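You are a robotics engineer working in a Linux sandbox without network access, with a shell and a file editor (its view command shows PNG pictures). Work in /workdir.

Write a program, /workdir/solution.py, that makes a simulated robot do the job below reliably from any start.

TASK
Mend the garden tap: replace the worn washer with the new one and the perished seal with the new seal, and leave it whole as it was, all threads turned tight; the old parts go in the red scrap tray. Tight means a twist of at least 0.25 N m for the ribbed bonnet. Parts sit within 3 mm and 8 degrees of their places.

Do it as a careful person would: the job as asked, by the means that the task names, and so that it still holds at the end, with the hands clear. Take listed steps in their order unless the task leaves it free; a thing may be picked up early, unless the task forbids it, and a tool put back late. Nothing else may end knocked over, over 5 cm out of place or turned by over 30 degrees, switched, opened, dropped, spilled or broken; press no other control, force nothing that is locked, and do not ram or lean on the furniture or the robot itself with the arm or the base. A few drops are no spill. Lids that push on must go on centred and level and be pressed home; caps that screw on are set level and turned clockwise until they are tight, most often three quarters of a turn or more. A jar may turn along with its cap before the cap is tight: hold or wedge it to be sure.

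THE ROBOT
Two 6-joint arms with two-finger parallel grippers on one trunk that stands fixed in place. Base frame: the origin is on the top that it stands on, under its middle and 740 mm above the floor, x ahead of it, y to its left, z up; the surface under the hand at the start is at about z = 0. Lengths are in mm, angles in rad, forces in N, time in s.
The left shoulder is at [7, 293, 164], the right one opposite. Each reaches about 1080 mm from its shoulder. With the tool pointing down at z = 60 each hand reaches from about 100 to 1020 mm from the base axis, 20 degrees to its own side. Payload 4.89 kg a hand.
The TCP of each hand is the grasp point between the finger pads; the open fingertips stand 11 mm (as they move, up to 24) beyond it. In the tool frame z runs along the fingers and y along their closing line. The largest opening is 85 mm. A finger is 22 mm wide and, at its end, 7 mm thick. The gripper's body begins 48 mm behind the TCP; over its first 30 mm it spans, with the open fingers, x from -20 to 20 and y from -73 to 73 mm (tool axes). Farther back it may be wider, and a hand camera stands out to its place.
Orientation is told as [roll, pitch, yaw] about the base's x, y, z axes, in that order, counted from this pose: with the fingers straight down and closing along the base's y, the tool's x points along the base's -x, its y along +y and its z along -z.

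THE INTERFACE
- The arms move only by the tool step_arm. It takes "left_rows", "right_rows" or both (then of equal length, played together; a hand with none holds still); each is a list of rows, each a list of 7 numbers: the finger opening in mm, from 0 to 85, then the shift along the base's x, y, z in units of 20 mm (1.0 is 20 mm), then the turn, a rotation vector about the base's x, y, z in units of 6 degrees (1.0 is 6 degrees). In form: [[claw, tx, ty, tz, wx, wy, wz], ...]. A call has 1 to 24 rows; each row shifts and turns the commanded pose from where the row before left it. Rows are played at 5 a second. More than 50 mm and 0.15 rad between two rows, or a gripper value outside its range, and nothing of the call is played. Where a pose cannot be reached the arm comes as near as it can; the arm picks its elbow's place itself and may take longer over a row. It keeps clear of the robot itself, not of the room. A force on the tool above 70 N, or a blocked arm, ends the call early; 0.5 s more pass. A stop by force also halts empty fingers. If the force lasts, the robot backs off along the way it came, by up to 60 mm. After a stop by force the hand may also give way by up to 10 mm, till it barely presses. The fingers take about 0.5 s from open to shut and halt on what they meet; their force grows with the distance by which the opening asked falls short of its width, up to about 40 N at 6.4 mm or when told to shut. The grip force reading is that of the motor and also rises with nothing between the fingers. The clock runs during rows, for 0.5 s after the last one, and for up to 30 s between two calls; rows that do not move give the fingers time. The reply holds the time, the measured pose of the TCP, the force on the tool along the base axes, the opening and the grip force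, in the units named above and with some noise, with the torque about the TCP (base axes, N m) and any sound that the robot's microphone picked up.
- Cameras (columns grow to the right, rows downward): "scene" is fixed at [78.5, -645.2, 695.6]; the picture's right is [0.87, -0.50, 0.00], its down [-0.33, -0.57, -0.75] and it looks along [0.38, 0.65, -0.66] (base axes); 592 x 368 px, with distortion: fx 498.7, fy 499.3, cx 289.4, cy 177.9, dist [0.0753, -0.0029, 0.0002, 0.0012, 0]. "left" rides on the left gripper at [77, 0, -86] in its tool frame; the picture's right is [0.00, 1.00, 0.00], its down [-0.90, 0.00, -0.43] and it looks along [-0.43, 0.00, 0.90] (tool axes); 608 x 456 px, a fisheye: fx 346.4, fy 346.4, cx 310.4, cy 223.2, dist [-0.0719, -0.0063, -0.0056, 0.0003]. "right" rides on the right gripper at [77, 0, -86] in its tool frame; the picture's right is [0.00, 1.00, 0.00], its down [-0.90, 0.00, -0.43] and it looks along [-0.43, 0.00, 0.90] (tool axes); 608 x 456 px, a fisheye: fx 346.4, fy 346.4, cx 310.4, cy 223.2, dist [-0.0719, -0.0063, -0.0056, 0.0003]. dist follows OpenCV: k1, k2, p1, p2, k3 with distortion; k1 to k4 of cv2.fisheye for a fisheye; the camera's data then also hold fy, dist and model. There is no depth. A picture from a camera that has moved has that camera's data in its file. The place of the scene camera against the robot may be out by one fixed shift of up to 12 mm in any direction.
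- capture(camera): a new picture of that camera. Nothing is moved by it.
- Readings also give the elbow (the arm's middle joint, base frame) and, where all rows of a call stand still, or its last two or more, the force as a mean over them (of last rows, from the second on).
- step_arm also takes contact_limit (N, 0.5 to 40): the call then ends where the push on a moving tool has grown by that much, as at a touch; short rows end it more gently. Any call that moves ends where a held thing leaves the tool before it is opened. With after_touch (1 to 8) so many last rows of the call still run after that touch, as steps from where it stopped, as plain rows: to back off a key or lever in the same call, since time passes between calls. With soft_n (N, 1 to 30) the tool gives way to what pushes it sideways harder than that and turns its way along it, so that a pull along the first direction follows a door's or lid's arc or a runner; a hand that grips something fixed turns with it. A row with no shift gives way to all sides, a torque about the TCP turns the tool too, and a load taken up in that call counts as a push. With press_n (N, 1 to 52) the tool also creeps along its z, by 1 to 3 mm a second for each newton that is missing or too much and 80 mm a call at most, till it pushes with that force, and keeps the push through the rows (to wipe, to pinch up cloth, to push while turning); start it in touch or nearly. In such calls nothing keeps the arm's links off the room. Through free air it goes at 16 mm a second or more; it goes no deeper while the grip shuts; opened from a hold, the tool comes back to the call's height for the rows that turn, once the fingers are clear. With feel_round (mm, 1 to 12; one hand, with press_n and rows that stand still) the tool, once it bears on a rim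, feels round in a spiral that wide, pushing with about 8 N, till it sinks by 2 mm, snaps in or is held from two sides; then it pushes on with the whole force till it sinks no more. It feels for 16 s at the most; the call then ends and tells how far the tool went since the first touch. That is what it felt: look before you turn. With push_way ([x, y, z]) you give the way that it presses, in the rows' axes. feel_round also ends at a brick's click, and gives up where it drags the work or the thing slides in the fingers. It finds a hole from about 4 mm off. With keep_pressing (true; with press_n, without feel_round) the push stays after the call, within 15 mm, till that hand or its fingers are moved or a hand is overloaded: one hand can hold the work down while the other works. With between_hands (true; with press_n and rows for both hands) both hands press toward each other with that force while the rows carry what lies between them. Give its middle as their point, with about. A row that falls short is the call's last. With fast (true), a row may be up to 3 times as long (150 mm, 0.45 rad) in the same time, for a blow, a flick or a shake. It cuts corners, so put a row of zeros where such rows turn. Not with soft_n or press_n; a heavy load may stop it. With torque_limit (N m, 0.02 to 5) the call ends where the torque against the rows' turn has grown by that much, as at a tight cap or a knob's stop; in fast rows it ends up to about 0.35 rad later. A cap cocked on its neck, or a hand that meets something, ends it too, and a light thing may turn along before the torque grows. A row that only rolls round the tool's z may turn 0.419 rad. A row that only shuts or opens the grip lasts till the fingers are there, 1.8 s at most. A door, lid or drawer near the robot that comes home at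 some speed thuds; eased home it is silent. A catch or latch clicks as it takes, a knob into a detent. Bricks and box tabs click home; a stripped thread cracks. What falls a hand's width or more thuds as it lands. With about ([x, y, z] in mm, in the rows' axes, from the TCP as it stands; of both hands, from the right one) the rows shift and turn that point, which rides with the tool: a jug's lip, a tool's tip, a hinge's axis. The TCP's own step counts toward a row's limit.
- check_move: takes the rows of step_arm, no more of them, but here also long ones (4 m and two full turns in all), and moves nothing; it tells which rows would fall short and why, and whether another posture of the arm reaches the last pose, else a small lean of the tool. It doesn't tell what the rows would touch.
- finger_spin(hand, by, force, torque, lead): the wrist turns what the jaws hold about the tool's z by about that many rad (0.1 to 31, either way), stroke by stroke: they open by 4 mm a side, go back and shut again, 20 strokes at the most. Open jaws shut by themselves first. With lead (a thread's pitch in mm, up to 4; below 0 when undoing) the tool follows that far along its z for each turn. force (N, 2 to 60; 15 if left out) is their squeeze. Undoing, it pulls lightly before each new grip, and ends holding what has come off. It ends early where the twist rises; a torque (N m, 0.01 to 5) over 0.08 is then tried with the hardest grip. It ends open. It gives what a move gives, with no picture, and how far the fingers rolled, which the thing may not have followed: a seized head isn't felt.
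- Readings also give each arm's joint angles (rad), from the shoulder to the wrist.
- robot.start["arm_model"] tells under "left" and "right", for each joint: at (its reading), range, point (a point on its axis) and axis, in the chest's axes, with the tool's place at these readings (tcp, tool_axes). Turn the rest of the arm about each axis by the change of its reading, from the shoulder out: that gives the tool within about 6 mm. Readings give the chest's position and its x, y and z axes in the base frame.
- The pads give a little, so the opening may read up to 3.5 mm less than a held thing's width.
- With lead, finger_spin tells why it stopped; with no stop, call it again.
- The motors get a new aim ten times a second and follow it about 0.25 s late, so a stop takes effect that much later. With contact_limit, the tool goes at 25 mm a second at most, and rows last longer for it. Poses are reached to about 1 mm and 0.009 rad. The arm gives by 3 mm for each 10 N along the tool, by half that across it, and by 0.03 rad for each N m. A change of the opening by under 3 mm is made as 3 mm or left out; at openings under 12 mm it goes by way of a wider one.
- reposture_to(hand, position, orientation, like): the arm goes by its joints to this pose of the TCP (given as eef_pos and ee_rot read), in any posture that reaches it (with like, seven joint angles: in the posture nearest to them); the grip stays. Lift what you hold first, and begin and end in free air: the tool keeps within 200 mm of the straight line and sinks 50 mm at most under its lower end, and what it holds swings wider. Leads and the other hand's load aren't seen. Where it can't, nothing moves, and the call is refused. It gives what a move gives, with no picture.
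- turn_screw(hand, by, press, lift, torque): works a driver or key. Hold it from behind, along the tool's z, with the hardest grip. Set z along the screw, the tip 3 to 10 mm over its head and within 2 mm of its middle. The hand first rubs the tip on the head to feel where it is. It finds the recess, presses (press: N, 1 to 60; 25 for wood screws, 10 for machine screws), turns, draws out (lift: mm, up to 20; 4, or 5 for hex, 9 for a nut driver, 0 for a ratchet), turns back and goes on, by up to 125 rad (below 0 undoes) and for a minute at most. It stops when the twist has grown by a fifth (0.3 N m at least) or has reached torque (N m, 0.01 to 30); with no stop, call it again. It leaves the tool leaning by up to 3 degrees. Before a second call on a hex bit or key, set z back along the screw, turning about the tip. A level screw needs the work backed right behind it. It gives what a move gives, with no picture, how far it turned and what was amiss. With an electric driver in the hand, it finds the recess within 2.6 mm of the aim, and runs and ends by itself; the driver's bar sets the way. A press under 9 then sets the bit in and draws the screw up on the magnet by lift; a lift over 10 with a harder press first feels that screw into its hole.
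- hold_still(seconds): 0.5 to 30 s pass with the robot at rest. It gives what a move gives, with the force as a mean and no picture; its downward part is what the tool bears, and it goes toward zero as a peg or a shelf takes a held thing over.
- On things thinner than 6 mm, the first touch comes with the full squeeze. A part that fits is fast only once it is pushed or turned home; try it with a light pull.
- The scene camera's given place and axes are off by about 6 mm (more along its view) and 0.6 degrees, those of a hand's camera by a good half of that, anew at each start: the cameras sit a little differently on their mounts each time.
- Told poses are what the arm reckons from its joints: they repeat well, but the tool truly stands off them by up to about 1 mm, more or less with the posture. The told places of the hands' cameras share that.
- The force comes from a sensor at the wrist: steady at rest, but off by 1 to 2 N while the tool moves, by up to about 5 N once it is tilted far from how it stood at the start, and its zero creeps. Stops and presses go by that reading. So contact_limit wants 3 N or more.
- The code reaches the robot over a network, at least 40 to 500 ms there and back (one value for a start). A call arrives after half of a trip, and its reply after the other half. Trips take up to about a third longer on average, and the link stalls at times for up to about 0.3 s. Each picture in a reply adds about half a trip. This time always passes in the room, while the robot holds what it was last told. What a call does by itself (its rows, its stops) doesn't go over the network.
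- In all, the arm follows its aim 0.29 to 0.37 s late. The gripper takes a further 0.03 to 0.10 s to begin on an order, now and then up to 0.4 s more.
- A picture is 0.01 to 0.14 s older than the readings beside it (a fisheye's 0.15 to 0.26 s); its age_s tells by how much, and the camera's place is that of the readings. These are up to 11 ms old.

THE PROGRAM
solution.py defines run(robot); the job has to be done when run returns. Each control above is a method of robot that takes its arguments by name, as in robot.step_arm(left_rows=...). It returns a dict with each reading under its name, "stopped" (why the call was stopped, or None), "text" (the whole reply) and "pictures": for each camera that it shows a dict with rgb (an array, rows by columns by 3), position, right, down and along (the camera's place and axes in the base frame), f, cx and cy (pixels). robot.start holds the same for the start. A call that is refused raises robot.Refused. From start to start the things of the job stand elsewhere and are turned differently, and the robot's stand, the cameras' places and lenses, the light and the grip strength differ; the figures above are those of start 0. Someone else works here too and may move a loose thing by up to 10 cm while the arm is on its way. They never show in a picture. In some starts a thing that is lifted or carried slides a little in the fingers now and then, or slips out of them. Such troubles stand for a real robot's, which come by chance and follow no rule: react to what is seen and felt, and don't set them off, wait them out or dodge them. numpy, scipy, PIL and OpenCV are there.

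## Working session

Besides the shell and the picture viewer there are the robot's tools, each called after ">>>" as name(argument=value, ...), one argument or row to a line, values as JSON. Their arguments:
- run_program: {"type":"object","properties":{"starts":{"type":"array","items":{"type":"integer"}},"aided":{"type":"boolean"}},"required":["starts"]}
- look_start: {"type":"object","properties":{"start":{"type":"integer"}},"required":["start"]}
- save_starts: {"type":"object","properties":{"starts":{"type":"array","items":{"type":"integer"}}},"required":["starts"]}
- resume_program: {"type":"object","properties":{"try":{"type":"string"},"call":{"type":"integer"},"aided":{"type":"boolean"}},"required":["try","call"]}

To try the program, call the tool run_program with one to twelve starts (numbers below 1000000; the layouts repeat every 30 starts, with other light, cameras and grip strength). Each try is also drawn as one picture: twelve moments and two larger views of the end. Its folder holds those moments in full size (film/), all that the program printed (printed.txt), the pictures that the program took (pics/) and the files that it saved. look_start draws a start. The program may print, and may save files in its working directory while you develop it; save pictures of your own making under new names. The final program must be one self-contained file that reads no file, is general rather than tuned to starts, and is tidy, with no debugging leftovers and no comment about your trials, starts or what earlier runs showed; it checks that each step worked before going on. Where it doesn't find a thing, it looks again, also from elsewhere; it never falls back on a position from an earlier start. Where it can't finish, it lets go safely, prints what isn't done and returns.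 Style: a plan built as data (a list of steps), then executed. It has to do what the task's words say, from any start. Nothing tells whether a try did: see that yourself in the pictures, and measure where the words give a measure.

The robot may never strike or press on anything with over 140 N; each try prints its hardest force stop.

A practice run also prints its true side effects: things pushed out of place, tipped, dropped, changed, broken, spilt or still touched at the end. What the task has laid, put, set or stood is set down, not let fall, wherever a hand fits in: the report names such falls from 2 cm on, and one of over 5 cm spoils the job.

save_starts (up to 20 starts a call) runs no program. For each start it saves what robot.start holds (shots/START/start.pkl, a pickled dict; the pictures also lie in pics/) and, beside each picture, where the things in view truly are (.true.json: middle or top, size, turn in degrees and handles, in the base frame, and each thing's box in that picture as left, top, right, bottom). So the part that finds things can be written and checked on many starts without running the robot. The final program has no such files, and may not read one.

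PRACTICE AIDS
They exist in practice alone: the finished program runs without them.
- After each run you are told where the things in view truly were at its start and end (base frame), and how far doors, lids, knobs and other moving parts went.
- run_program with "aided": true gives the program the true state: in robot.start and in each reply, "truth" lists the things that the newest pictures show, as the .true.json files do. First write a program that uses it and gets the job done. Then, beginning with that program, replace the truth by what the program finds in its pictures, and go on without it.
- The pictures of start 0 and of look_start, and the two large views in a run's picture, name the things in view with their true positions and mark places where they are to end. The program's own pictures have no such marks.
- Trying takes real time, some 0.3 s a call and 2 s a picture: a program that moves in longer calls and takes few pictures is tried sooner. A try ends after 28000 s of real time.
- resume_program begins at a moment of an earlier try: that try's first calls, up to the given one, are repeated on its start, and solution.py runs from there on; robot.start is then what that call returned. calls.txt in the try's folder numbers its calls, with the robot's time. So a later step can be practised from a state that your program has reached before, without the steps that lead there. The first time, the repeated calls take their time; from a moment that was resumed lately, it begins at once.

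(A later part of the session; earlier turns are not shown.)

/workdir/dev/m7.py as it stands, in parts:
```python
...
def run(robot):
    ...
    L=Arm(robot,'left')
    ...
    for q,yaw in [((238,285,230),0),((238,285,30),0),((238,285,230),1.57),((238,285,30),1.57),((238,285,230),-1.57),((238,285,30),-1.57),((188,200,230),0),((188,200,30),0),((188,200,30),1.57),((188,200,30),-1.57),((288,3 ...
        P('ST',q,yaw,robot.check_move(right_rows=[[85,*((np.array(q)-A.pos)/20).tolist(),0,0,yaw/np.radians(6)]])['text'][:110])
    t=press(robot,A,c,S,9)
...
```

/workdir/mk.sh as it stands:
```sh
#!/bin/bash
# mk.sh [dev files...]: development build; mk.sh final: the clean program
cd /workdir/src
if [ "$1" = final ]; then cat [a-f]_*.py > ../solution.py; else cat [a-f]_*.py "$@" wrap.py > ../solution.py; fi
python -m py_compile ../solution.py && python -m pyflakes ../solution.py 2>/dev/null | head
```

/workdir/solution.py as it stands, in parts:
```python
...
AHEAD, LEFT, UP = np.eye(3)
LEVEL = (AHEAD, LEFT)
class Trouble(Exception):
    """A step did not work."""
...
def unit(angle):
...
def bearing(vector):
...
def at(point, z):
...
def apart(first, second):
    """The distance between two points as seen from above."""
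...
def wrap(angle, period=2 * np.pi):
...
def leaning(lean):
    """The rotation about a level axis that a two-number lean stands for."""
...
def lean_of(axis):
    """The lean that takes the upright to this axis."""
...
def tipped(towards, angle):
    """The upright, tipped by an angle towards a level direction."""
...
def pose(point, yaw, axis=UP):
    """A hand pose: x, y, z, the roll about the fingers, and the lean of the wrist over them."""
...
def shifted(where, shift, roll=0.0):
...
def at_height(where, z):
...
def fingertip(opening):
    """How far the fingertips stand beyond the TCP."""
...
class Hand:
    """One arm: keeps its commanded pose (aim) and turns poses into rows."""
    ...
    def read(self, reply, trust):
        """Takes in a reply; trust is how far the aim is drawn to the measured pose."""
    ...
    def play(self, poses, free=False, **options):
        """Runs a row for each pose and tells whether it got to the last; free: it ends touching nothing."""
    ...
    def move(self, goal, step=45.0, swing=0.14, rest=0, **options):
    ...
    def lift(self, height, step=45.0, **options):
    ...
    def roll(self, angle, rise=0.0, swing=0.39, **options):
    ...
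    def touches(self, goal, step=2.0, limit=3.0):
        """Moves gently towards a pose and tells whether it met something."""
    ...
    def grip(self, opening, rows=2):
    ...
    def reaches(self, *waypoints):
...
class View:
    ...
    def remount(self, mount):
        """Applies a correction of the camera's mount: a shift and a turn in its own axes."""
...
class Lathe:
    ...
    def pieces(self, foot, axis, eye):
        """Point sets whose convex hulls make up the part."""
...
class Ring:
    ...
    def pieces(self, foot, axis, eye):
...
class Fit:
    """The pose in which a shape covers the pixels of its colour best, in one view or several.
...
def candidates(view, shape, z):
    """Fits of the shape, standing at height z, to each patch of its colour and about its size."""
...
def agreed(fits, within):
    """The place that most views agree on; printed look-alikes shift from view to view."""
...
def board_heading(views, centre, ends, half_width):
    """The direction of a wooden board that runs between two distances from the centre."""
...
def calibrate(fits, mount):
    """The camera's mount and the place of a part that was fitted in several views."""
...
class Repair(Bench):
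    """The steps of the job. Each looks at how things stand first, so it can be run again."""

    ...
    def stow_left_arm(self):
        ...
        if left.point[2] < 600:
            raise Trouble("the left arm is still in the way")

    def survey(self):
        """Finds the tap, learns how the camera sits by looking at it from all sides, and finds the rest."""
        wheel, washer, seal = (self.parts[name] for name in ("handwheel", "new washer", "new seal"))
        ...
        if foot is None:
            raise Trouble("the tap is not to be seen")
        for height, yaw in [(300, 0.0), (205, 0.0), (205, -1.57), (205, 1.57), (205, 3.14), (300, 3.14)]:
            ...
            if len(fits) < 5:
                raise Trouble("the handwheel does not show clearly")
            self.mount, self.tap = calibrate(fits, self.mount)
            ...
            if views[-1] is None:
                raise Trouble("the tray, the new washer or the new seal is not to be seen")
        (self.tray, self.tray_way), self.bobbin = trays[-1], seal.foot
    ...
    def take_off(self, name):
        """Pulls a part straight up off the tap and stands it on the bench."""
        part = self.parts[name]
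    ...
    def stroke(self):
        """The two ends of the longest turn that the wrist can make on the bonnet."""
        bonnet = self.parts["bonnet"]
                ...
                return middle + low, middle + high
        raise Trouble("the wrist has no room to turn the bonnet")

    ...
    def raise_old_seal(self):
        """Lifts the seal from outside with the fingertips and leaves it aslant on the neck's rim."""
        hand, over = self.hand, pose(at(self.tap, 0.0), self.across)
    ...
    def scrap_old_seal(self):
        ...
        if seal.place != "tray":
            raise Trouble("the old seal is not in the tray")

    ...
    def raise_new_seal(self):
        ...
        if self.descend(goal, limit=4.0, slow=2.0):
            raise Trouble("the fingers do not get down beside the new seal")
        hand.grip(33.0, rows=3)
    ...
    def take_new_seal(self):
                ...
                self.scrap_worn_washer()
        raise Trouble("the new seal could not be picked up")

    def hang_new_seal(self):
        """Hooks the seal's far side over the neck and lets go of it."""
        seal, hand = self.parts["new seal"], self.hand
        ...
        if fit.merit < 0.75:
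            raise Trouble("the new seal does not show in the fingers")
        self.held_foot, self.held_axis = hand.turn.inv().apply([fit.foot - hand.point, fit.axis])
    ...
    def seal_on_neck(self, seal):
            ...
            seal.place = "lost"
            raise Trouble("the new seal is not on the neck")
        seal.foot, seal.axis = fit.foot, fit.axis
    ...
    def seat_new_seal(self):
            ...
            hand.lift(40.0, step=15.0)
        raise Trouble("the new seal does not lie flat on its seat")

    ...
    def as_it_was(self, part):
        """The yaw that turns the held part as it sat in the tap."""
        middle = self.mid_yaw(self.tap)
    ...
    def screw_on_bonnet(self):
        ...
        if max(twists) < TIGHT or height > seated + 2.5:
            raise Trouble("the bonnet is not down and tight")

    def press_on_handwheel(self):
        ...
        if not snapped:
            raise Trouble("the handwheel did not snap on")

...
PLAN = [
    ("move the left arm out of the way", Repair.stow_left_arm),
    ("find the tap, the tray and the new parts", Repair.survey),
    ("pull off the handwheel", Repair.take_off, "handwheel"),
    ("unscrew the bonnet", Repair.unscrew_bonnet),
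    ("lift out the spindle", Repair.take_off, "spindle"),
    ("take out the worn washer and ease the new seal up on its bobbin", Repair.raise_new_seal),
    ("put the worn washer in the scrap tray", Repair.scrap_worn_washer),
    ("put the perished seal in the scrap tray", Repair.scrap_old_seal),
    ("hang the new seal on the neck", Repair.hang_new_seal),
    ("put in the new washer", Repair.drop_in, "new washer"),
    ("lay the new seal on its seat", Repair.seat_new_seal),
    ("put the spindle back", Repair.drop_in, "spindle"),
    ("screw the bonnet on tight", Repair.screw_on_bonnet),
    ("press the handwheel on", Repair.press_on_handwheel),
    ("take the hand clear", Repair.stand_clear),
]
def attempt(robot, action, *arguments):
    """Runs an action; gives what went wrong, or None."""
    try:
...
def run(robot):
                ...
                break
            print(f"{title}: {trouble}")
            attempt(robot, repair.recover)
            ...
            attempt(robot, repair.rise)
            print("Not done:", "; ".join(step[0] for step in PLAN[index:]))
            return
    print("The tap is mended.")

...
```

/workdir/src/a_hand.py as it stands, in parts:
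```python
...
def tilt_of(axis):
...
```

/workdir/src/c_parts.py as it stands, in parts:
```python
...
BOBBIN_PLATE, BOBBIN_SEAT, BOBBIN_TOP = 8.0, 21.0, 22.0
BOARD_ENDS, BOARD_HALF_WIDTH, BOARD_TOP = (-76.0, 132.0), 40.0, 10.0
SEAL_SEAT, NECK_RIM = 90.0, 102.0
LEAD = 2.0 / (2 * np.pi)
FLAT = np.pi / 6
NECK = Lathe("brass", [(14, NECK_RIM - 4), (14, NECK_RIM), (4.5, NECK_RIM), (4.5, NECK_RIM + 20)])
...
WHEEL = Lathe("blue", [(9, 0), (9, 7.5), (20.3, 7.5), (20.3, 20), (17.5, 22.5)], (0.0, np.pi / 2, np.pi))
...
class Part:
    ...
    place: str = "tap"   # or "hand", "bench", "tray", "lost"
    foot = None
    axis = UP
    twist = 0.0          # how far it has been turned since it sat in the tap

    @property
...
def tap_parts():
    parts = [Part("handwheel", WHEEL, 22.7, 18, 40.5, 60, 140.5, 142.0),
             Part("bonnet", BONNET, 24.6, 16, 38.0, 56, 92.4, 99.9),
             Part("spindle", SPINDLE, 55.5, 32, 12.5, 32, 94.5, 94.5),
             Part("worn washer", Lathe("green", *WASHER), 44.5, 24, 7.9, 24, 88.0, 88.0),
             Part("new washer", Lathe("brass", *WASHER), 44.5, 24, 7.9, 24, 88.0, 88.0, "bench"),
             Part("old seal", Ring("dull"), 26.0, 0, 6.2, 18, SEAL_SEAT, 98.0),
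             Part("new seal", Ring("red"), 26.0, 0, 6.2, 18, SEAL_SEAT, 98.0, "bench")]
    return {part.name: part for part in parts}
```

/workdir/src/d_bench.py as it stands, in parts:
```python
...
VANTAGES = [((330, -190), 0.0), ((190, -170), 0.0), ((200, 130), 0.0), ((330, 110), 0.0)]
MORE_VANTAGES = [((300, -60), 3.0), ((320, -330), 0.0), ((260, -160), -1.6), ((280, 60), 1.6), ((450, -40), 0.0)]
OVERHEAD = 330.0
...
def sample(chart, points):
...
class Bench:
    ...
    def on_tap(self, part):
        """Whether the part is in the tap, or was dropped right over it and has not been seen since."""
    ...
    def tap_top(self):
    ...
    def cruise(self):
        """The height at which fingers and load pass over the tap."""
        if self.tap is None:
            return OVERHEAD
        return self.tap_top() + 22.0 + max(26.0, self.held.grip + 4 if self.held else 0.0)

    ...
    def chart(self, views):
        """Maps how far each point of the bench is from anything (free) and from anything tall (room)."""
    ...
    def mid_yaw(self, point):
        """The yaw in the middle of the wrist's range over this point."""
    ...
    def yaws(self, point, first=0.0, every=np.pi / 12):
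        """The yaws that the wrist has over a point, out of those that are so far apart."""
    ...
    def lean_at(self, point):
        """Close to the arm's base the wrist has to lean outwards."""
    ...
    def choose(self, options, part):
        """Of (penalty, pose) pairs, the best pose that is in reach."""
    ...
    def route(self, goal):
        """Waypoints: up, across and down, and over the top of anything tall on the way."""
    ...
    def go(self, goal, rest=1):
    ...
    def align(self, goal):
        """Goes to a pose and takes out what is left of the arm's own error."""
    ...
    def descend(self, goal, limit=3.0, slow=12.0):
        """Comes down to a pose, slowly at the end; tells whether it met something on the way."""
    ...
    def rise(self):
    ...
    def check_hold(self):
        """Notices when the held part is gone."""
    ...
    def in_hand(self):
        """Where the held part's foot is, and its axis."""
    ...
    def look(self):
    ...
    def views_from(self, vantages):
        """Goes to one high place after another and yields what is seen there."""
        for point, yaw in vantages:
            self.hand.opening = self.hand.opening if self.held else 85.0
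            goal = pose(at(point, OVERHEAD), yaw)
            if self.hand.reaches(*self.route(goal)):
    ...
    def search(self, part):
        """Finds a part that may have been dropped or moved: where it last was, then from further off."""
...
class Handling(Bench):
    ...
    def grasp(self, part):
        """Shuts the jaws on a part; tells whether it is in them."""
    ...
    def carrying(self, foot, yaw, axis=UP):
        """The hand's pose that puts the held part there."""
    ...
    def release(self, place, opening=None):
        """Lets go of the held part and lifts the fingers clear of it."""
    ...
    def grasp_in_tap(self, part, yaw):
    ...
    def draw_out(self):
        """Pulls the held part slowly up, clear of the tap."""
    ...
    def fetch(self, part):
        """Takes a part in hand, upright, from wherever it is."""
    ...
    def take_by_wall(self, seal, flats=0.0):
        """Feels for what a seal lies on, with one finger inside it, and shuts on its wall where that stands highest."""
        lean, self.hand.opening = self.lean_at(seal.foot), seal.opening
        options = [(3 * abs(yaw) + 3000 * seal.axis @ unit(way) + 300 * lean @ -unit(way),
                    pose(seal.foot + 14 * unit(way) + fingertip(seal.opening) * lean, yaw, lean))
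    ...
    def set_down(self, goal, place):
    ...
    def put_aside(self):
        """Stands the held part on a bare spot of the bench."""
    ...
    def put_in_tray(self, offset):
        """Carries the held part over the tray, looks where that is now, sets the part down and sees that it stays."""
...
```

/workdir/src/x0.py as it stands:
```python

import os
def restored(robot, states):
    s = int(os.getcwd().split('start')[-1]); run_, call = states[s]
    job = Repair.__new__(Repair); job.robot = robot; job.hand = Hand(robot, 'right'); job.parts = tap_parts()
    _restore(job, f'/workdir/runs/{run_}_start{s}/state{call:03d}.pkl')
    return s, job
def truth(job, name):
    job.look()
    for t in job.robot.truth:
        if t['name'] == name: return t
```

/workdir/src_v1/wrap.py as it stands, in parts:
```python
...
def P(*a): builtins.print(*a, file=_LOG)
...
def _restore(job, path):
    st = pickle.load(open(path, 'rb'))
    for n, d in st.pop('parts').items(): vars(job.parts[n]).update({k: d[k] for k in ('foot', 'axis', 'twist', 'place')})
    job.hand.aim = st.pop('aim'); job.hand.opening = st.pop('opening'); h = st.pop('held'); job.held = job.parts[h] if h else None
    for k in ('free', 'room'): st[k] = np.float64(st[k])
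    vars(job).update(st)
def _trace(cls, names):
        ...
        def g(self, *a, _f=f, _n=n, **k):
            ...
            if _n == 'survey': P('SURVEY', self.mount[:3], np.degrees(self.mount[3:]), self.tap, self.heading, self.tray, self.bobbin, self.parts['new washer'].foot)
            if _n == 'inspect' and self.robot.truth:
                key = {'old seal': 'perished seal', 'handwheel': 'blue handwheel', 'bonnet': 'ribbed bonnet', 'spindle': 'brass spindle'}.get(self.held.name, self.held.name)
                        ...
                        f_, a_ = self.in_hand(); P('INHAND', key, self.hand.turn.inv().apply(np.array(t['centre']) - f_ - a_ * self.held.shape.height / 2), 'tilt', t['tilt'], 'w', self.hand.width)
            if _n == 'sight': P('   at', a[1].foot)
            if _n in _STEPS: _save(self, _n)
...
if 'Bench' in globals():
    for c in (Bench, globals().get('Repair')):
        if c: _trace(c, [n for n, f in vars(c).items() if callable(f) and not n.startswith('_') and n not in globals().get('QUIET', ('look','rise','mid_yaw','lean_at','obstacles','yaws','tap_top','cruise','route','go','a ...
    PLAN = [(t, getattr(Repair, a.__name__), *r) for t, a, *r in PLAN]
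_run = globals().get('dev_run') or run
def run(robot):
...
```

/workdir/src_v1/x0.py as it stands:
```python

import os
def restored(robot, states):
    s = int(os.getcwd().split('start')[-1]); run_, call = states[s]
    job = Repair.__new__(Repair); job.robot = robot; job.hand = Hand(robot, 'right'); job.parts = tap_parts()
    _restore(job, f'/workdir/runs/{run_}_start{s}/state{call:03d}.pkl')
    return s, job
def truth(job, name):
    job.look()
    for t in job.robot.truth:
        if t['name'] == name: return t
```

```bash
cd /workdir && python - <<'E'
p='src/c_parts.py'; s=open(p).read()
s=s.replace('''    foot = None
    axis = UP
    twist = 0.0          # how far it has been turned since it sat in the tap
''','''    twist: float = 0.0   # how far it has been turned since it sat in the tap

    def __post_init__(self):
        self.foot, self.axis = self.seat * UP, UP
''')
open(p,'w').write(s)
p='src/d_bench.py'; s=open(p).read()
s=s.replace('''        if self.tap is None:
            return OVERHEAD
''','')
s=s.replace('''        for point, yaw in vantages:
            self.hand.opening =''','''        for point, yaw in vantages:
            self.rise()
            self.hand.opening =''')
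s=s.replace("300 * lean @ -unit(way)","100 * lean @ -unit(way)")
open(p,'w').write(s)
E
cat > src/e_repair.py <<'E'


# ------------------------------------------------------------------------------------- repair

class Repair(Handling):
    """The steps of the job. Each looks at how things stand first, so it can be run again."""

    def stow_left_arm(self):
        left = Hand(self.robot, "left")
        left.move(at_height(left.aim, max(left.aim[2], 480.0)))
        left.move(pose((500, 300, 600), 0.0))
        left.move(pose((530, 290, 780), 0.0, tipped(-AHEAD, 1.4)))
        if left.point[2] < 600:
            raise Trouble("the left arm is still in the way")

    def survey(self):
        """Finds the tap, learns how the camera sits by looking at it from all sides, and finds the rest."""
        wheel, washer, seal = (self.parts[name] for name in ("handwheel", "new washer", "new seal"))
        views, foot = [], None
        for view in self.views_from(VANTAGES + MORE_VANTAGES):
            views.append(view)
            if len(views) >= len(VANTAGES):
                foot = agreed([fit for seen in views for fit in candidates(seen, WHEEL, wheel.seat)], 16)
                if foot is not None:
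                    break
        if foot is None:
            raise Trouble("the tap is not to be seen")
        for height, yaw in [(300, 0.0), (205, 0.0), (205, -1.57), (205, 1.57), (205, 3.14), (300, 3.14)]:
            self.go(pose(at(foot, height), yaw))
            views.append(self.look())
        for blurs in [(7.0, 3.0, 1.2), (1.2,)]:
            fits = [Fit([view], WHEEL, foot, blurs=blurs) for view in views]
            fits = [fit for fit in fits if fit.merit > 0.85 and fit.seen > 0.85]
            if len(fits) < 5:
                raise Trouble("the handwheel does not show clearly")
            self.mount, self.tap = calibrate(fits, self.mount)
            foot = at(self.tap, wheel.seat)
            for view in views:
                view.remount(self.mount)
        for part in filter(self.on_tap, self.parts.values()):
            part.foot = at(self.tap, part.seat)
        self.heading = board_heading(views, at(self.tap, BOARD_TOP), BOARD_ENDS, BOARD_HALF_WIDTH)
        self.home = wrap(self.heading - np.pi / 2, np.pi)
        self.across = self.home - np.pi / 2
        self.chart(views)
        more = self.views_from(MORE_VANTAGES)
        while views[-1] is not None:
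            trays = list(filter(None, map(tray_in, views)))
            feet = [agreed([fit for view in views for fit in candidates(view, shape, z) if sample(self.room, fit.foot)[0] > 0], 6)
                    for shape, z in [(washer.shape, 0.0), (seal.shape, BOBBIN_SEAT)]]
            if trays and all(foot is not None for foot in feet):
                (self.tray, self.tray_way), (washer.foot, seal.foot), self.bobbin = trays[-1], feet, feet[1]
                return
            views.append(next(more, None))
        raise Trouble("the tray, the new washer or the new seal is not to be seen")

    # -- stripping the tap

    def take_off(self, name):
        """Pulls a part straight up off the tap and stands it on the bench."""
        part = self.parts[name]
        if self.on_tap(part):
            self.fetch(part)
            self.put_aside()
        elif part.place == "lost":
            self.search(part)

    def stroke(self):
        """The two ends of the longest turn that the wrist can make on the bonnet."""
        bonnet = self.parts["bonnet"]
        middle, point = self.mid_yaw(self.tap), at(self.tap, bonnet.seat + bonnet.grip)
        for low, high in [(-2.65, 2.55), (0.0, 2.55), (-2.65, -1.3), (1.0, 2.55)]:
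            ends = [pose(point, middle + angle) for angle in np.linspace(low, high, 12)]
            if self.hand.reaches(*self.route(ends[0]), *ends[1:]):
                return middle + low, middle + high
        raise Trouble("the wrist has no room to turn the bonnet")

    def unscrew_bonnet(self):
        """Turns the bonnet stroke by stroke, with a light pull, until it comes up freely."""
        bonnet, hand = self.parts["bonnet"], self.hand
        if bonnet.place != "tap":
            return self.take_off("bonnet")
        low, high = self.stroke()
        if not self.grasp_in_tap(bonnet, low):
            raise Trouble("the bonnet could not be gripped")
        start = hand.aim[2]
        for turned in np.arange(high - low, 50.0, high - low):
            idle = hand.force[2]
            hand.lift(1.5)
            hand.roll(high - low, LEAD * (high - low), rest=2)
            if turned > 15 and hand.force[2] > idle - 3.5:
                hand.lift(4.0, rest=2)
                if hand.force[2] > idle - 6.0:
                    break
            hand.grip(bonnet.opening - 6, rows=1)
            hand.move(pose(at(self.tap, start + LEAD * min(turned, 30.0)), hand.aim[3]))
            hand.roll(low - hand.aim[3])
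            hand.grip(0.0, rows=1)
        self.draw_out()
        return self.put_aside()

    def scrap_worn_washer(self):
        washer = self.parts["worn washer"]
        if washer.place == "lost" and not self.on_tap(washer):
            self.search(washer)
        if washer.place != "tray":
            self.fetch(washer)
            self.put_in_tray(30.0)
        if washer.place != "tray":
            raise Trouble("the worn washer is not in the tray")

    # -- seals: they can only be held by their wall, so one side must first stand proud of the post they are on

    def on_neck(self, seal):
        """Looks at the tap from two sides; tells whether the seal is round the neck, and notes how."""
        views = []
        self.rise()
        self.hand.opening = 46.0
        for yaw in sorted([self.home, self.across], key=lambda yaw: abs(yaw - self.hand.aim[3])):
            self.go(pose(at(self.tap, 165.0), yaw))
            views.append(self.look())
        guesses = [(seal.foot, seal.axis), (at(self.tap, SEAL_SEAT), UP), (at(self.tap, NECK_RIM + 2), UP)]
        guesses += [(at(self.tap, 97.0), tipped(unit(angle), 0.4)) for angle in np.arange(4) * np.pi / 2]
        fits = []
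        for foot, axis in guesses:
            fits.append(Fit(views, seal.shape, foot, axis, (*LEVEL, UP), LEVEL, NECK.pieces(self.tap, UP, None), (5.0, 2.5, 1.5)))
            if fits[-1].merit > 0.95:
                break
        fit = max(fits, key=lambda fit: fit.merit)
        if fit.merit > 0.7 and apart(fit.foot, self.tap) < 9:
            seal.foot, seal.axis, seal.place = fit.foot, fit.axis, "tap"
        else:
            seal.foot, seal.axis, seal.place = at(self.tap, seal.loose), UP, "lost"
        return seal.place == "tap"

    def yaw_along(self, axis):
        """The yaw nearest to `across` whose fingers close at right angles to the way an axis leans."""
        yaw = self.across + wrap(bearing(axis) - self.across, np.pi) * (tilt_of(axis) > 0.1)
        return yaw + np.pi * (yaw < self.mid_yaw(self.tap) - 2.7)

    def level_seal(self, seal):
        """Takes a slanting seal from outside, levels it round the neck and lets it down on its seat."""
        hand, yaw = self.hand, self.yaw_along(seal.axis)
        self.go(pose(seal.foot + 55 * seal.axis, yaw, seal.axis))
        self.align(pose(seal.foot + 16 * seal.axis, yaw, seal.axis))
        hand.grip(33.0, rows=3)
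        poses = []
        for share in np.linspace(0, 1, 7):
            axis = leaning(lean_of(seal.axis) * (1 - share)).apply(UP)
            centre = at(self.tap + (seal.foot - self.tap) * (1 - share) ** 2, seal.foot[2] + 1 + 2 * share)
            poses.append(pose(centre + 16 * axis, yaw, axis))
        hand.play(poses + poses[-1:])
        hand.touches(at_height(hand.aim, 109.5), limit=5.0)
        hand.grip(44.0)
        hand.lift(40.0, step=15.0)

    def press_seal(self, yaw):
        """Presses a seal on to its seat with the fingertips; gives the TCP's height there."""
        self.hand.opening = 31.0
        self.align(pose(at(self.tap, 130.0), yaw))
        self.descend(at_height(self.hand.aim, 110.0), limit=8.0, slow=20.0)
        return self.hand.point[2]

    def raise_old_seal(self):
        """Lifts the seal from outside with the fingertips and leaves it aslant on the neck's rim."""
        seal, hand, over = self.parts["old seal"], self.hand, pose(at(self.tap, 0.0), self.across)
        level = np.clip(self.press_seal(self.across) - 114.9, -1.0, 1.0)
        hand.opening = 46.0
        hand.move(at_height(over, 120.0), rest=1)
        self.align(at_height(over, 109.8 + level))
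        hand.grip(33.0, rows=3)
        centre, low, hang = at(self.tap, 100.5 + level), unit(self.heading), 19.8
        hand.move(at_height(hand.aim, centre[2] + hang), step=3.0)
        drift = at(hand.aim[:3] - self.tap, 0.0)
        slants = [(share, tipped(low, 0.44 * share)) for share in np.linspace(0, 1, 7)[1:]]
        hand.play([pose(centre + drift + OFF_NECK * share ** 2 * low + hang * axis, self.across, axis) for share, axis in slants])
        hand.lift(-1.5, rest=1)
        hand.grip(44.0)
        hand.lift(30.0)
        seal.foot, seal.axis, seal.place = at(self.tap + 2.5 * low, seal.loose), tipped(low, 0.5), "lost"

    def pinch_old_seal(self):
        """Leans the hand, feels for the rim with a corner of a fingertip and nips the seal's raised side over it."""
        seal, hand, low, side = self.parts["old seal"], self.hand, unit(self.heading), unit(self.home)
        axis, edge = tipped(side, 0.44), tipped(side, 0.44 + np.pi / 2)
        goal = pose(at(self.tap - NIP * low + 2.2 * side, NECK_RIM) - 11 * edge + fingertip(44.0) * axis, self.home, axis)
        self.align(shifted(goal, 14 * UP))
        if not self.descend(shifted(goal, -5 * UP), slow=10.0):
            return
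        hand.move(shifted(hand.aim, (fingertip(5.0) - fingertip(44.0)) * axis + 0.4 * UP), rest=1)
        if self.grasp(seal):
            self.held_foot, self.held_axis = hand.turn.inv().apply([at(self.tap + 3 * low, NECK_RIM) - hand.point, UP])
            hand.move(shifted(hand.aim, 6 * UP + low), step=3.0)
            hand.move(shifted(hand.aim, 20 * UP + low), step=7.0)
            self.check_hold()

    def scrap_old_seal(self):
        seal = self.parts["old seal"]
        for _ in range(8):
            if seal.place == "lost" and not (self.on_tap(seal) and self.on_neck(seal)):
                self.search(seal)
            if seal.place == "tray":
                return
            if seal.place == "bench":
                self.take_by_wall(seal)
            else:
                if seal.foot[2] > SEAL_SEAT + 4.5:
                    self.level_seal(seal)
                self.raise_old_seal()
                self.pinch_old_seal()
            if self.held:
                self.put_in_tray(-24.0)
        raise Trouble("the old seal is not in the tray")

    def find_new_seal(self):
        """Notes how the new seal lies; gives the direction of the bobbin's plate if it is still on that, or None."""
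        seal = self.parts["new seal"]
        views = self.search(seal)
        if seal.foot[2] < BOBBIN_SEAT - 4:
            return None
        self.bobbin = at(seal.foot, BOBBIN_SEAT)
        return board_heading(views, at(seal.foot, BOBBIN_PLATE), (-30, 30), 30)

    def raise_new_seal(self):
        """Leaves the new seal aslant on its bobbin; the worn washer stands in it meanwhile, so it cannot fly off."""
        seal, washer, hand = self.parts["new seal"], self.parts["worn washer"], self.hand
        if washer.place != "bench" or apart(washer.foot, self.bobbin) > 6:
            self.fetch(washer)
        flats = self.find_new_seal()
        if flats is None:
            return self.recover()
        if self.held:
            self.set_down(self.over(at(self.bobbin, BOBBIN_TOP)), "bench")
        lean, hand.opening = self.lean_at(self.bobbin), 46.0
        goal = self.choose([(5 * abs(yaw) + 4000 * (lean @ unit(yaw + np.pi / 2)) ** 2, pose(self.bobbin + 17 * lean, yaw, lean))
                            for yaw in self.yaws(self.bobbin, flats, FLAT)], seal)
        highs = [goal[3] + turn + skew for turn in (0, np.pi) for skew in (-FLAT / 2, FLAT / 2)]
        wall = self.choose([(3 * abs(yaw) - 100 * lean @ unit(high), pose(self.bobbin + 11 * unit(high) + 25 * lean, yaw, lean))
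                            for high in highs for yaw in self.yaws(self.bobbin, high + np.pi / 2, np.pi)], seal)
        high = unit(bearing(wall[:3] - 25 * lean - self.bobbin))
        self.align(shifted(goal, 45 * UP))
        if self.descend(goal, limit=4.0, slow=2.0):
            raise Trouble("the fingers do not get down beside the new seal")
        hand.grip(33.0, rows=3)
        hand.lift(4.5, step=2.0)
        hand.move(shifted(hand.aim, -4 * high), step=2.0, rest=1)
        hand.grip(44.0)
        return hand.lift(45.0, step=15.0)

    def take_new_seal(self):
        seal = self.parts["new seal"]
        for _ in range(6):
            flats = self.find_new_seal()
            if flats is not None and tilt_of(seal.axis) < 0.07:
                self.raise_new_seal()
                self.scrap_worn_washer()
            elif self.take_by_wall(seal, flats or 0.0):
                return
        raise Trouble("the new seal could not be picked up")

    def hang_new_seal(self):
        """Hooks the seal's far side over the neck and lets go of it."""
        seal, hand = self.parts["new seal"], self.hand
        if self.on_tap(seal) and self.on_neck(seal):
            return
        self.take_new_seal()
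        far = unit(self.home + np.pi / 2) * np.sign(self.held_foot[1])
        slant = tipped(far, 0.35)
        self.go(self.carrying(at(self.tap + 2.5 * far, 130.0), self.home, slant))
        fit = Fit([self.look()], seal.shape, *self.in_hand(), hand.turn.as_matrix().T[:2], LEVEL, blurs=(6.0, 3.0, 1.5))
        if fit.merit < 0.75:
            raise Trouble("the new seal does not show in the fingers")
        self.held_foot, self.held_axis = hand.turn.inv().apply([fit.foot - hand.point, fit.axis])
        goal = self.carrying(at(self.tap + 2.5 * far, 112.0), self.home, slant)
        self.align(goal)
        self.descend(shifted(goal, -16 * UP), slow=16.0)
        hand.move(shifted(hand.aim, -far), rest=1)
        self.release("tap", opening=13.0)
        seal.foot, seal.axis = at(self.tap + far, seal.loose), tipped(far, 0.45)
        if not self.on_neck(seal):
            raise Trouble("the new seal is not on the neck")

    def seat_new_seal(self):
        """Lays the seal flat; the new washer's stem keeps it from flying off meanwhile."""
        seal = self.parts["new seal"]
        for _ in range(8):
            if not self.on_neck(seal):
                self.take_off("new washer")
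                self.hang_new_seal()
                self.drop_in("new washer")
            elif seal.foot[2] > SEAL_SEAT + 4.5:
                self.level_seal(seal)
            elif seal.foot[2] > SEAL_SEAT + 1.6 or tilt_of(seal.axis) > 0.08:
                self.press_seal(self.home + wrap(bearing(seal.axis) + np.pi / 2 - self.home, np.pi))
            else:
                return self.drop_in("new washer")
        raise Trouble("the new seal does not lie flat on its seat")

    # -- closing the tap

    def offer(self, yaw, rest, slack):
        """Lowers the held part into the tap until it rests with its foot at about this height."""
        entry = max(self.tap_top() + 6, rest + 20)
        for shift in [np.zeros(3)] + [1.3 * unit(angle) for angle in yaw + np.array([0, 2, 1, 3]) * np.pi / 2]:
            self.align(self.carrying(at(self.tap + shift, entry), yaw))
            met = self.descend(self.carrying(at(self.tap + shift, rest - 7), yaw), limit=4.0)
            height = self.in_hand()[0][2]
            if met and height < rest + slack:
                return
            entry = height + 5
        raise Trouble(f"the {self.held.name} does not go into its place")

    def as_it_was(self):
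        """The yaw that turns the held part as it sat in the tap."""
        middle = self.mid_yaw(self.tap)
        return np.clip(middle + wrap(-self.held.twist - middle), middle - 2.9, middle + 2.9)

    def drop_in(self, name):
        part = self.parts[name]
        if part.place != "tap":
            self.fetch(part)
            self.offer(self.home if name == "new washer" else self.as_it_was(), part.seat, 2.5)
            self.release("tap")

    def screw_on_bonnet(self):
        """Runs the bonnet down its thread stroke by stroke, then tightens it in small steps."""
        bonnet, hand = self.parts["bonnet"], self.hand
        low, high = self.stroke()
        seated = bonnet.seat + bonnet.grip
        if bonnet.place != "tap":
            self.fetch(bonnet)
            self.offer(high, bonnet.loose, 3.0)
            hand.lift(-1.0)
        elif not self.grasp_in_tap(bonnet, high):
            raise Trouble("the bonnet could not be gripped")
        for _ in range(int(45 / (high - low)) + 1):
            swing = 0.39 if hand.aim[2] > seated + 1.8 else 0.22
            if not hand.roll(low - hand.aim[3], LEAD * (low - hand.aim[3]), swing, rest=1, torque_limit=0.12):
                break
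            hand.grip(bonnet.opening - 6, rows=1)
            hand.roll(high - low)
            hand.grip(0.0, rows=1)
        height = hand.point[2]
        hand.grip(bonnet.opening - 6, rows=1)
        hand.move(pose(at(self.tap, seated), hand.aim[3]))
        hand.roll(max(low + 1.5 - hand.aim[3], 0.01))
        hand.grip(0.0)
        twists = []
        while len(twists) < 25 and sum(twist > TIGHT for twist in twists) < 2:
            hand.roll(-0.05)
            twists.append(hand.torque[2])
        self.release("tap")
        if max(twists) < TIGHT or height > seated + 2.5:
            raise Trouble("the bonnet is not down and tight")

    def push_home(self, force, lowest):
        """Pushes down in small steps, up to a force or a height; tells whether something snapped in."""
        hand = self.hand
        while "snap" not in hand.text and hand.force[2] < force and hand.aim[2] > lowest:
            hand.lift(-2.5, rest=1)
        snapped = "snap" in hand.text
        hand.move(at_height(hand.aim, hand.point[2]))
        return snapped

    def press_on_handwheel(self):
        """Pushes the handwheel on as it is held, and harder with the fingertips if that is not enough."""
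        wheel = self.parts["handwheel"]
        if wheel.place != "tap":
            self.fetch(wheel)
            self.offer(self.as_it_was(), wheel.loose, 13.0)
            snapped = self.push_home(28.0, wheel.seat + wheel.grip - 14)
            self.release("tap")
            if snapped:
                return
        self.hand.opening = 10.0
        top = pose(at(self.tap, wheel.seat + WHEEL.height + fingertip(10.0)), self.across)
        self.align(shifted(top, 18 * UP))
        self.descend(shifted(top, -4 * UP), limit=5.0)
        if not self.push_home(52.0, top[2] - 24):
            raise Trouble("the handwheel did not snap on")

    def stand_clear(self):
        self.rise()
        self.hand.opening = 85.0
        self.go(pose(at(self.tap, 260.0), self.home))

    def recover(self):
        """After a step went wrong: lifts the hand clear and stands anything held on the bench."""
        self.rise()
        if self.held:
            self.put_aside()

    def let_go(self):
        """The last resort: lowers anything still held until it touches, and opens the jaws there."""
        if self.held:
            self.descend(shifted(self.hand.aim, -(self.in_hand()[0][2] + 9) * UP))
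            self.release("bench")
        self.rise()


# --------------------------------------------------------------------------------------- plan

OFF_NECK, NIP = 4.2, 11.8
TIGHT = 0.42
TRIES = 4
PLAN = [
    ("move the left arm out of the way", Repair.stow_left_arm),
    ("find the tap, the tray and the new parts", Repair.survey),
    ("pull off the handwheel", Repair.take_off, "handwheel"),
    ("unscrew the bonnet", Repair.unscrew_bonnet),
    ("lift out the spindle", Repair.take_off, "spindle"),
    ("take out the worn washer and ease the new seal up on its bobbin", Repair.raise_new_seal),
    ("put the worn washer in the scrap tray", Repair.scrap_worn_washer),
    ("put the perished seal in the scrap tray", Repair.scrap_old_seal),
    ("hang the new seal on the neck", Repair.hang_new_seal),
    ("put in the new washer", Repair.drop_in, "new washer"),
    ("lay the new seal on its seat", Repair.seat_new_seal),
    ("put the spindle back", Repair.drop_in, "spindle"),
    ("screw the bonnet on tight", Repair.screw_on_bonnet),
    ("press the handwheel on", Repair.press_on_handwheel),
    ("take the hand clear", Repair.stand_clear),
]


def attempt(robot, action, *arguments):
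    """Runs an action; gives what went wrong, or None."""
    try:
        action(*arguments)
    except (Trouble, robot.Refused) as trouble:
        return str(trouble)
    return None


def run(robot):
    repair = Repair(robot)
    for index, (title, action, *arguments) in enumerate(PLAN):
        for _ in range(TRIES):
            trouble = attempt(robot, action, repair, *arguments)
            if trouble is None:
                break
            print(f"{title}: {trouble}")
            attempt(robot, repair.recover)
        else:
            attempt(robot, repair.let_go)
            print("Not done:", "; ".join(step[0] for step in PLAN[index:]))
            return
    print("The tap is mended.")
E
python - <<'E'
p='/workdir/src/wrap.py'; s=open(p).read()
a=s.index("            if _n == 'inspect' and"); b=s.index("            if _n == 'sight'")
s=s[:a]+s[b:]
s=s.replace("if _n == 'sight': P('   at', a[1].foot)","if _n in ('sight', 'study', 'on_neck'): P('   AT', a[0].name, a[0].place, a[0].foot + a[0].axis * a[0].shape.height / 2, 'tilt', round(np.degrees(tilt_of(a[0].axis))), 'way', round(np.degrees(bearing(a[0].axis))), getattr(Fit, 'last', ''))")
s=s.replace("for c in (Bench, globals().get('Repair')):","for c in (Bench, Handling, Repair):")
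s=s.replace("'as_it_was','chart'","'as_it_was','chart','on_tap','woods','clutter','crowding','on_bench','strays','aslant','views_round','yaw_along','free_spot'")
s=s.replace("_run = globals()","""_fi = Fit.__init__
def _fi2(self, *a, **k):
    _fi(self, *a, **k); Fit.last = f'[sc {self.score:.2f} al {self.alone:.2f} seen {self.seen:.2f} ov {self.overlap:.2f}]'
Fit.__init__ = _fi2
_run = globals()""")
s=s.replace("""    for n, d in st.pop('parts').items(): vars(job.parts[n]).update({k: d[k] for k in ('foot', 'axis', 'twist', 'place')})""","""    for n, d in st.pop('parts').items():
        vars(job.parts[n]).update({k: d[k] for k in ('foot', 'axis', 'twist', 'place')})
        if d['place'] == 'tap' and n != 'new seal': job.parts[n].foot = at(st['tap'], job.parts[n].seat)""")
open(p,'w').write(s)
E
cat > src/x1.py <<'E'

def dev_run(robot):
    s, job = restored(robot, {103: ('046', 129), 109: ('046', 129), 126: ('046', 133), 128: ('046', 134)})
    seal, tap0, hand = job.parts['old seal'], job.tap.copy(), job.hand
    for e in [(0, 0), (-1, 0), (1, 0), (0, 1), (0, -1), (-1, -1), (1, 1)]:
        job.tap = tap0 + at(e, 0.0)
        job.raise_old_seal()
        t = truth(job, 'perished seal')
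        f0 = hand.force.copy()
        try: job.pinch_old_seal()
        except Trouble as x: P(x)
        w = hand.width
        t1 = truth(job, 'perished seal')
        P('RESULT', e, 'perch', t['centre'], t['tilt'], 'w', w, 'lifted', t1['centre'], t1['tilt'])
        if job.held:
            job.descend(shifted(hand.aim, -27 * UP - unit(job.heading)), slow=10.0)
            job.release('tap', 13.0)
        seal.foot, seal.axis = at(job.tap + 2 * unit(job.heading), 98.0), tipped(unit(job.heading), 0.5)
        ok = job.on_neck(seal); t2 = truth(job, 'perished seal')
        P('RESULT   back', t2['centre'], t2['tilt'], 'fit', ok, seal.foot, np.degrees(tilt_of(seal.axis)), np.degrees(bearing(seal.axis)), Fit.last)
        if not ok: break
        if seal.foot[2] > 94.5:
            job.level_seal(seal); t3 = truth(job, 'perished seal'); P('RESULT   levelled', t3['centre'], t3['tilt'])
E
./mk.sh x0.py x1.py; python -m pyflakes solution.py | head
```

```text
python3.13: No module named pyflakes
```

>>> resume_program(
  try="046_start103",
  call=129,
  aided=true,
)

```text
start 103: the program ran to its end; ended at 625 s after 258 calls; force stops 0; side effects: none; picture: runs/052_start103/film.png
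truly, at the start (base frame, mm): new washer middle [353.0, -29.0, 16.0], turned 37.0 degrees; new seal middle [248.0, -195.0, 21.0], turned -92.0 degrees; ribbed bonnet middle [268.0, -50.0, 110.0], turned -90.0 degrees; blue handwheel middle [268.0, -50.0, 152.0], turned -90.0 degrees; perished seal middle [268.0, -50.0, 90.0], turned -90.0 degrees; tap scrap top [288.0, 200.0, 4.0], turned -90.0 degrees; steel parts dish middle [648.0, -570.0, 21.0], turned -90.0 degrees; lid middle [678.0, 430.0, 153.0], turned -90.0 degrees; garden tap leaflet middle [504.0, -183.0, 133.0], turned -93.0 degrees; penetrating oil can middle [678.0, 430.0, 81.0], turned -90.0 degrees; red scrap tray middle [288.0, 200.0, 11.0], turned -90.0 degrees
truly, at the end (base frame, mm): new washer middle [353.0, -29.0, 16.0], turned 37.0 degrees; new seal middle [252.0, -195.0, 22.0], turned -92.0 degrees; brass spindle middle [175.0, 73.0, 30.0], turned 0.0 degrees; ribbed bonnet middle [175.0, -104.0, 19.0], turned 130.0 degrees; blue handwheel middle [168.0, -15.0, 11.0], turned 15.0 degrees; worn washer middle [287.0, 230.0, 20.0], turned -60.0 degrees; perished seal middle [268.0, -50.0, 90.0], turned -50.0 degrees; tap scrap top [288.0, 200.0, 4.0], turned -90.0 degrees; single bobbin block middle [248.0, -195.0, 11.0], turned -92.0 degrees; garden tap leaflet middle [504.0, -183.0, 133.0], turned -93.0 degrees; red scrap tray middle [288.0, 200.0, 11.0], turned -90.0 degrees
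```

```bash
cd /workdir && grep -e RESULT -e Trace -e Error runs/052_*/log.txt | cut -c1-220
```

```text
RESULT (0, 0) perch [268.0, -49.0, 98.0] 28 w 4.4 lifted [267.0, -46.0, 125.0] 24
RESULT   back [267.0, -46.0, 100.0] 21 fit True [265.99 -46.51 102.47] 25.426647575056265 104.01710884551628 [sc 0.95 al 0.97 seen 0.90 ov 0.81]
RESULT   levelled [268.0, -50.0, 90.0] 0
RESULT (-1, 0) perch [268.0, -48.0, 100.0] 23 w 4.4 lifted [268.0, -45.0, 127.0] 18
RESULT   back [268.0, -46.0, 100.0] 26 fit True [267.08 -45.95 102.82] 27.63952754069198 94.1197529184654 [sc 0.95 al 0.97 seen 0.93 ov 0.83]
RESULT   levelled [267.0, -50.0, 90.0] 0
RESULT (1, 0) perch [268.0, -47.0, 99.0] 31 w 5.2 lifted [268.0, -46.0, 126.0] 26
RESULT   back [267.0, -47.0, 99.0] 31 fit True [266.52 -46.83 101.67] 33.59895291420589 98.90208704728738 [sc 0.97 al 0.98 seen 0.89 ov 0.84]
RESULT   levelled [268.0, -50.0, 90.0] 0
RESULT (0, 1) perch [268.0, -49.0, 98.0] 28 w 3.6 lifted [267.0, -43.0, 130.0] 9
RESULT   back [268.0, -45.0, 99.0] 34 fit True [267.18 -45.2  101.11] 33.58125936720597 92.49112654935753 [sc 0.97 al 0.98 seen 0.92 ov 0.86]
RESULT   levelled [268.0, -50.0, 97.0] 19
RESULT (0, -1) perch [267.0, -49.0, 98.0] 28 w 4.8 lifted [267.0, -47.0, 125.0] 25
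RESULT   back [268.0, -49.0, 98.0] 28 fit True [266.83 -48.2  101.59] 30.58067920264649 112.27442069051872 [sc 0.93 al 0.96 seen 0.91 ov 0.79]
RESULT   levelled [267.0, -50.0, 90.0] 0
RESULT (-1, -1) perch [268.0, -50.0, 97.0] 21 w 17.9 lifted [268.0, -50.0, 90.0] 0
RESULT   back [268.0, -50.0, 90.0] 0 fit True [266.6  -50.72  91.05] 5.1880659875579385 -33.122910476301755 [sc 0.92 al 0.94 seen 0.65 ov 0.74]
RESULT (1, 1) perch [268.0, -49.0, 98.0] 28 w 3.6 lifted [268.0, -43.0, 129.0] 9
RESULT   back [268.0, -45.0, 99.0] 34 fit True [267.11 -44.62 102.21] 34.585090805221384 92.95691320373612 [sc 0.97 al 0.97 seen 0.92 ov 0.85]
RESULT   levelled [268.0, -50.0, 90.0] 0
```

```bash
cd /workdir && cat > src/x1.py <<'E'

KEY = {'old seal': 'perished seal', 'handwheel': 'blue handwheel', 'bonnet': 'ribbed bonnet', 'spindle': 'brass spindle'}
def tr(job, part):
    for t in job.robot.truth or []:
        if t['name'] == KEY.get(part.name, part.name): return t['centre'], t['tilt']
def drop(job, part, where, way, speed=30.0):
    hand = job.hand
    job.go(pose(at(where, job.cruise()), hand.aim[3]))
    start = hand.aim.copy()
    hand.play([shifted(start, speed * unit(way))])
    rows = hand.rows([shifted(hand.aim, speed * k * unit(way)) for k in (1, 2, 3)])
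    for r in rows['right_rows'][1:]: r[0] = part.opening
    hand.opening = part.opening
    hand.read(job.robot.step_arm(**rows), 1.0)
    job.held, part.place, part.axis, part.foot = None, 'lost', UP, at(hand.point, 0.0)
    job.robot.hold_still(seconds=2.0)
def trial(job, name, where, way):
    part = job.parts[name]
    try:
        job.fetch(part); drop(job, part, job.tap + at(where, 0), way)
        job.search(part)
        P('RESULT', name, 'found', part.foot + part.axis * part.shape.height / 2, round(np.degrees(tilt_of(part.axis))), 'true', tr(job, part), Fit.last)
        job.fetch(part); job.rise(); job.look()
        P('RESULT   in hand', job.in_hand()[0] + UP * part.shape.height / 2, tr(job, part), 't', job.robot.last['time'])
        job.put_aside()
    except (Trouble, job.robot.Refused) as x:
        P('RESULT', name, 'FAILED', x, tr(job, part)); attempt(job.robot, job.recover)
def dev_run(robot):
    s, job = restored(robot, {103: ('046', 129), 109: ('046', 129), 126: ('046', 133), 128: ('046', 134)})
    for a in [('spindle', (-30, 200), 4.0), ('new washer', (80, 60), 1.5), ('bonnet', (60, -100), 1.0), ('handwheel', (60, 80), 2.0)]:
        trial(job, *a)
E
./mk.sh x0.py x1.py
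```

```text
(no output)
```

>>> resume_program(
  try="046_start103",
  call=129,
  aided=true,
)

```text
start 103: the program ran to its end; ended at 734 s after 388 calls; force stops 0; side effects: none; picture: runs/053_start103/film.png
truly, at the start (base frame, mm): new washer middle [353.0, -29.0, 16.0], turned 37.0 degrees; new seal middle [248.0, -195.0, 21.0], turned -92.0 degrees; ribbed bonnet middle [268.0, -50.0, 110.0], turned -90.0 degrees; blue handwheel middle [268.0, -50.0, 152.0], turned -90.0 degrees; perished seal middle [268.0, -50.0, 90.0], turned -90.0 degrees; tap scrap top [288.0, 200.0, 4.0], turned -90.0 degrees; steel parts dish middle [648.0, -570.0, 21.0], turned -90.0 degrees; lid middle [678.0, 430.0, 153.0], turned -90.0 degrees; garden tap leaflet middle [504.0, -183.0, 133.0], turned -93.0 degrees; penetrating oil can middle [678.0, 430.0, 81.0], turned -90.0 degrees; red scrap tray middle [288.0, 200.0, 11.0], turned -90.0 degrees
truly, at the end (base frame, mm): new washer middle [360.0, 88.0, 16.0], turned 2.0 degrees; new seal middle [252.0, -195.0, 22.0], turned -92.0 degrees; brass spindle middle [127.0, 70.0, 8.0], turned -150.0 degrees; ribbed bonnet middle [163.0, -126.0, 20.0], turned 15.0 degrees; blue handwheel middle [27.0, 55.0, 20.0], turned -19.0 degrees; worn washer middle [287.0, 231.0, 20.0], turned -60.0 degrees; perished seal middle [268.0, -50.0, 90.0], turned -90.0 degrees; tap scrap top [288.0, 202.0, 4.0], turned -90.0 degrees; garden tap leaflet middle [506.0, -184.0, 133.0], turned -94.0 degrees; single bobbin block middle [248.0, -195.0, 11.0], turned -92.0 degrees; red scrap tray middle [288.0, 202.0, 11.0], turned -90.0 degrees
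```

```bash
cd /workdir && grep -e RESULT -e Trace -e Error -e ' AT ' -e '<!' -e turn_up runs/053_*/log.txt | cut -c1-220
```

```text
   AT spindle bench [174.55  71.83  30.25] tilt 0 way 0 [sc 0.98 al 1.00 seen 1.00 ov 0.90]
   AT spindle bench [143.35  68.78   8.67] tilt 95 way -151 [sc 0.97 al 0.98 seen 1.00 ov 0.87]
RESULT spindle found [143.35  68.78   8.67] 95 true ([144.0, 69.0, 8.0], 97) [sc 0.97 al 0.98 seen 1.00 ov 0.87]
   AT spindle bench [143.43  68.59   8.67] tilt 95 way -151 [sc 0.95 al 0.98 seen 1.00 ov 0.84]
> turn_up ['spindle'] 
<! set_down Trouble('the spindle slipped out of the fingers')
<! turn_up Trouble('the spindle slipped out of the fingers')
<! fetch Trouble('the spindle slipped out of the fingers')
RESULT spindle FAILED the spindle slipped out of the fingers ([144.0, 69.0, 8.0], 97)
   AT new washer bench [352.33 -29.17  16.5 ] tilt 0 way 0 [sc 1.00 al 1.00 seen 1.00 ov 0.93]
   AT new washer lost [355.8 129.4  16.5] tilt 0 way 0 [sc 1.00 al 1.00 seen 1.00 ov 0.93]
   AT new washer bench [352.68 -54.7    7.34] tilt 102 way -90 [sc 0.99 al 1.00 seen 0.77 ov 0.85]
RESULT new washer found [352.68 -54.7    7.34] 102 true ([353.0, -55.0, 8.0], 103) [sc 0.99 al 1.00 seen 0.77 ov 0.85]
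   AT new washer bench [352.48 -54.59   7.34] tilt 102 way -89 [sc 0.99 al 1.00 seen 0.74 ov 0.88]
> turn_up ['new washer'] 
   AT new washer bench [176.04  73.    16.5 ] tilt 0 way 0 [sc 1.00 al 1.00 seen 1.00 ov 0.90]
RESULT   in hand [176.24  72.23 150.3 ] ([176.0, 73.0, 150.0], 0) t 359.9
   AT bonnet bench [ 174.74 -104.26   18.5 ] tilt 0 way 0 [sc 1.00 al 1.00 seen 0.99 ov 0.95]
   AT bonnet bench [400.74 -35.71  16.86] tilt 103 way -27 [sc 0.98 al 0.83 seen 0.99 ov 0.84]
RESULT bonnet found [400.74 -35.71  16.86] 103 true ([401.0, -36.0, 19.0], 90) [sc 0.98 al 0.83 seen 0.99 ov 0.84]
   AT bonnet bench [401.73 -36.22  16.86] tilt 103 way -27 [sc 0.98 al 0.83 seen 0.97 ov 0.84]
> turn_up ['bonnet'] 
   AT bonnet bench [ 179.79 -120.15   16.86] tilt 103 way -75 [sc 0.97 al 0.92 seen 0.99 ov 0.85]
> turn_up ['bonnet'] 
   AT bonnet bench [ 180.9  -121.5    16.86] tilt 103 way -75 [sc 0.97 al 0.92 seen 0.99 ov 0.85]
> turn_up ['bonnet'] 
   AT bonnet bench [ 182.44 -120.78   16.86] tilt 103 way -74 [sc 0.97 al 0.91 seen 0.99 ov 0.85]
> turn_up ['bonnet'] 
   AT bonnet bench [ 179.8  -121.29   16.86] tilt 103 way -75 [sc 0.97 al 0.92 seen 0.99 ov 0.85]
> turn_up ['bonnet'] 
   AT bonnet bench [ 191.47 -118.15   16.86] tilt 103 way -75 [sc 0.97 al 0.91 seen 0.99 ov 0.85]
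> turn_up ['bonnet'] 
   AT bonnet bench [ 180.91 -121.71   16.86] tilt 103 way -75 [sc 0.97 al 0.91 seen 0.99 ov 0.85]
> turn_up ['bonnet'] 
   AT bonnet bench [ 182.44 -121.03   16.86] tilt 103 way -75 [sc 0.97 al 0.92 seen 0.99 ov 0.85]
> turn_up ['bonnet'] 
<! fetch Trouble('the bonnet could not be picked up')
RESULT bonnet FAILED the bonnet could not be picked up ([183.0, -121.0, 20.0], 90)
   AT handwheel bench [167.39 -16.32  11.25] tilt 0 way 0 [sc 1.00 al 1.00 seen 1.00 ov 0.94]
   AT handwheel lost [277.1  138.7   11.25] tilt 0 way 0 [sc 1.00 al 1.00 seen 1.00 ov 0.94]
   AT handwheel lost [277.1  138.7   11.25] tilt 0 way 0 [sc 1.00 al 1.00 seen 1.00 ov 0.94]
   AT handwheel lost [277.1  138.7   11.25] tilt 0 way 0 [sc 1.00 al 1.00 seen 1.00 ov 0.94]
<! search Trouble('the handwheel is not to be seen')
RESULT handwheel FAILED the handwheel is not to be seen ([27.0, 55.0, 20.0], 90)
```

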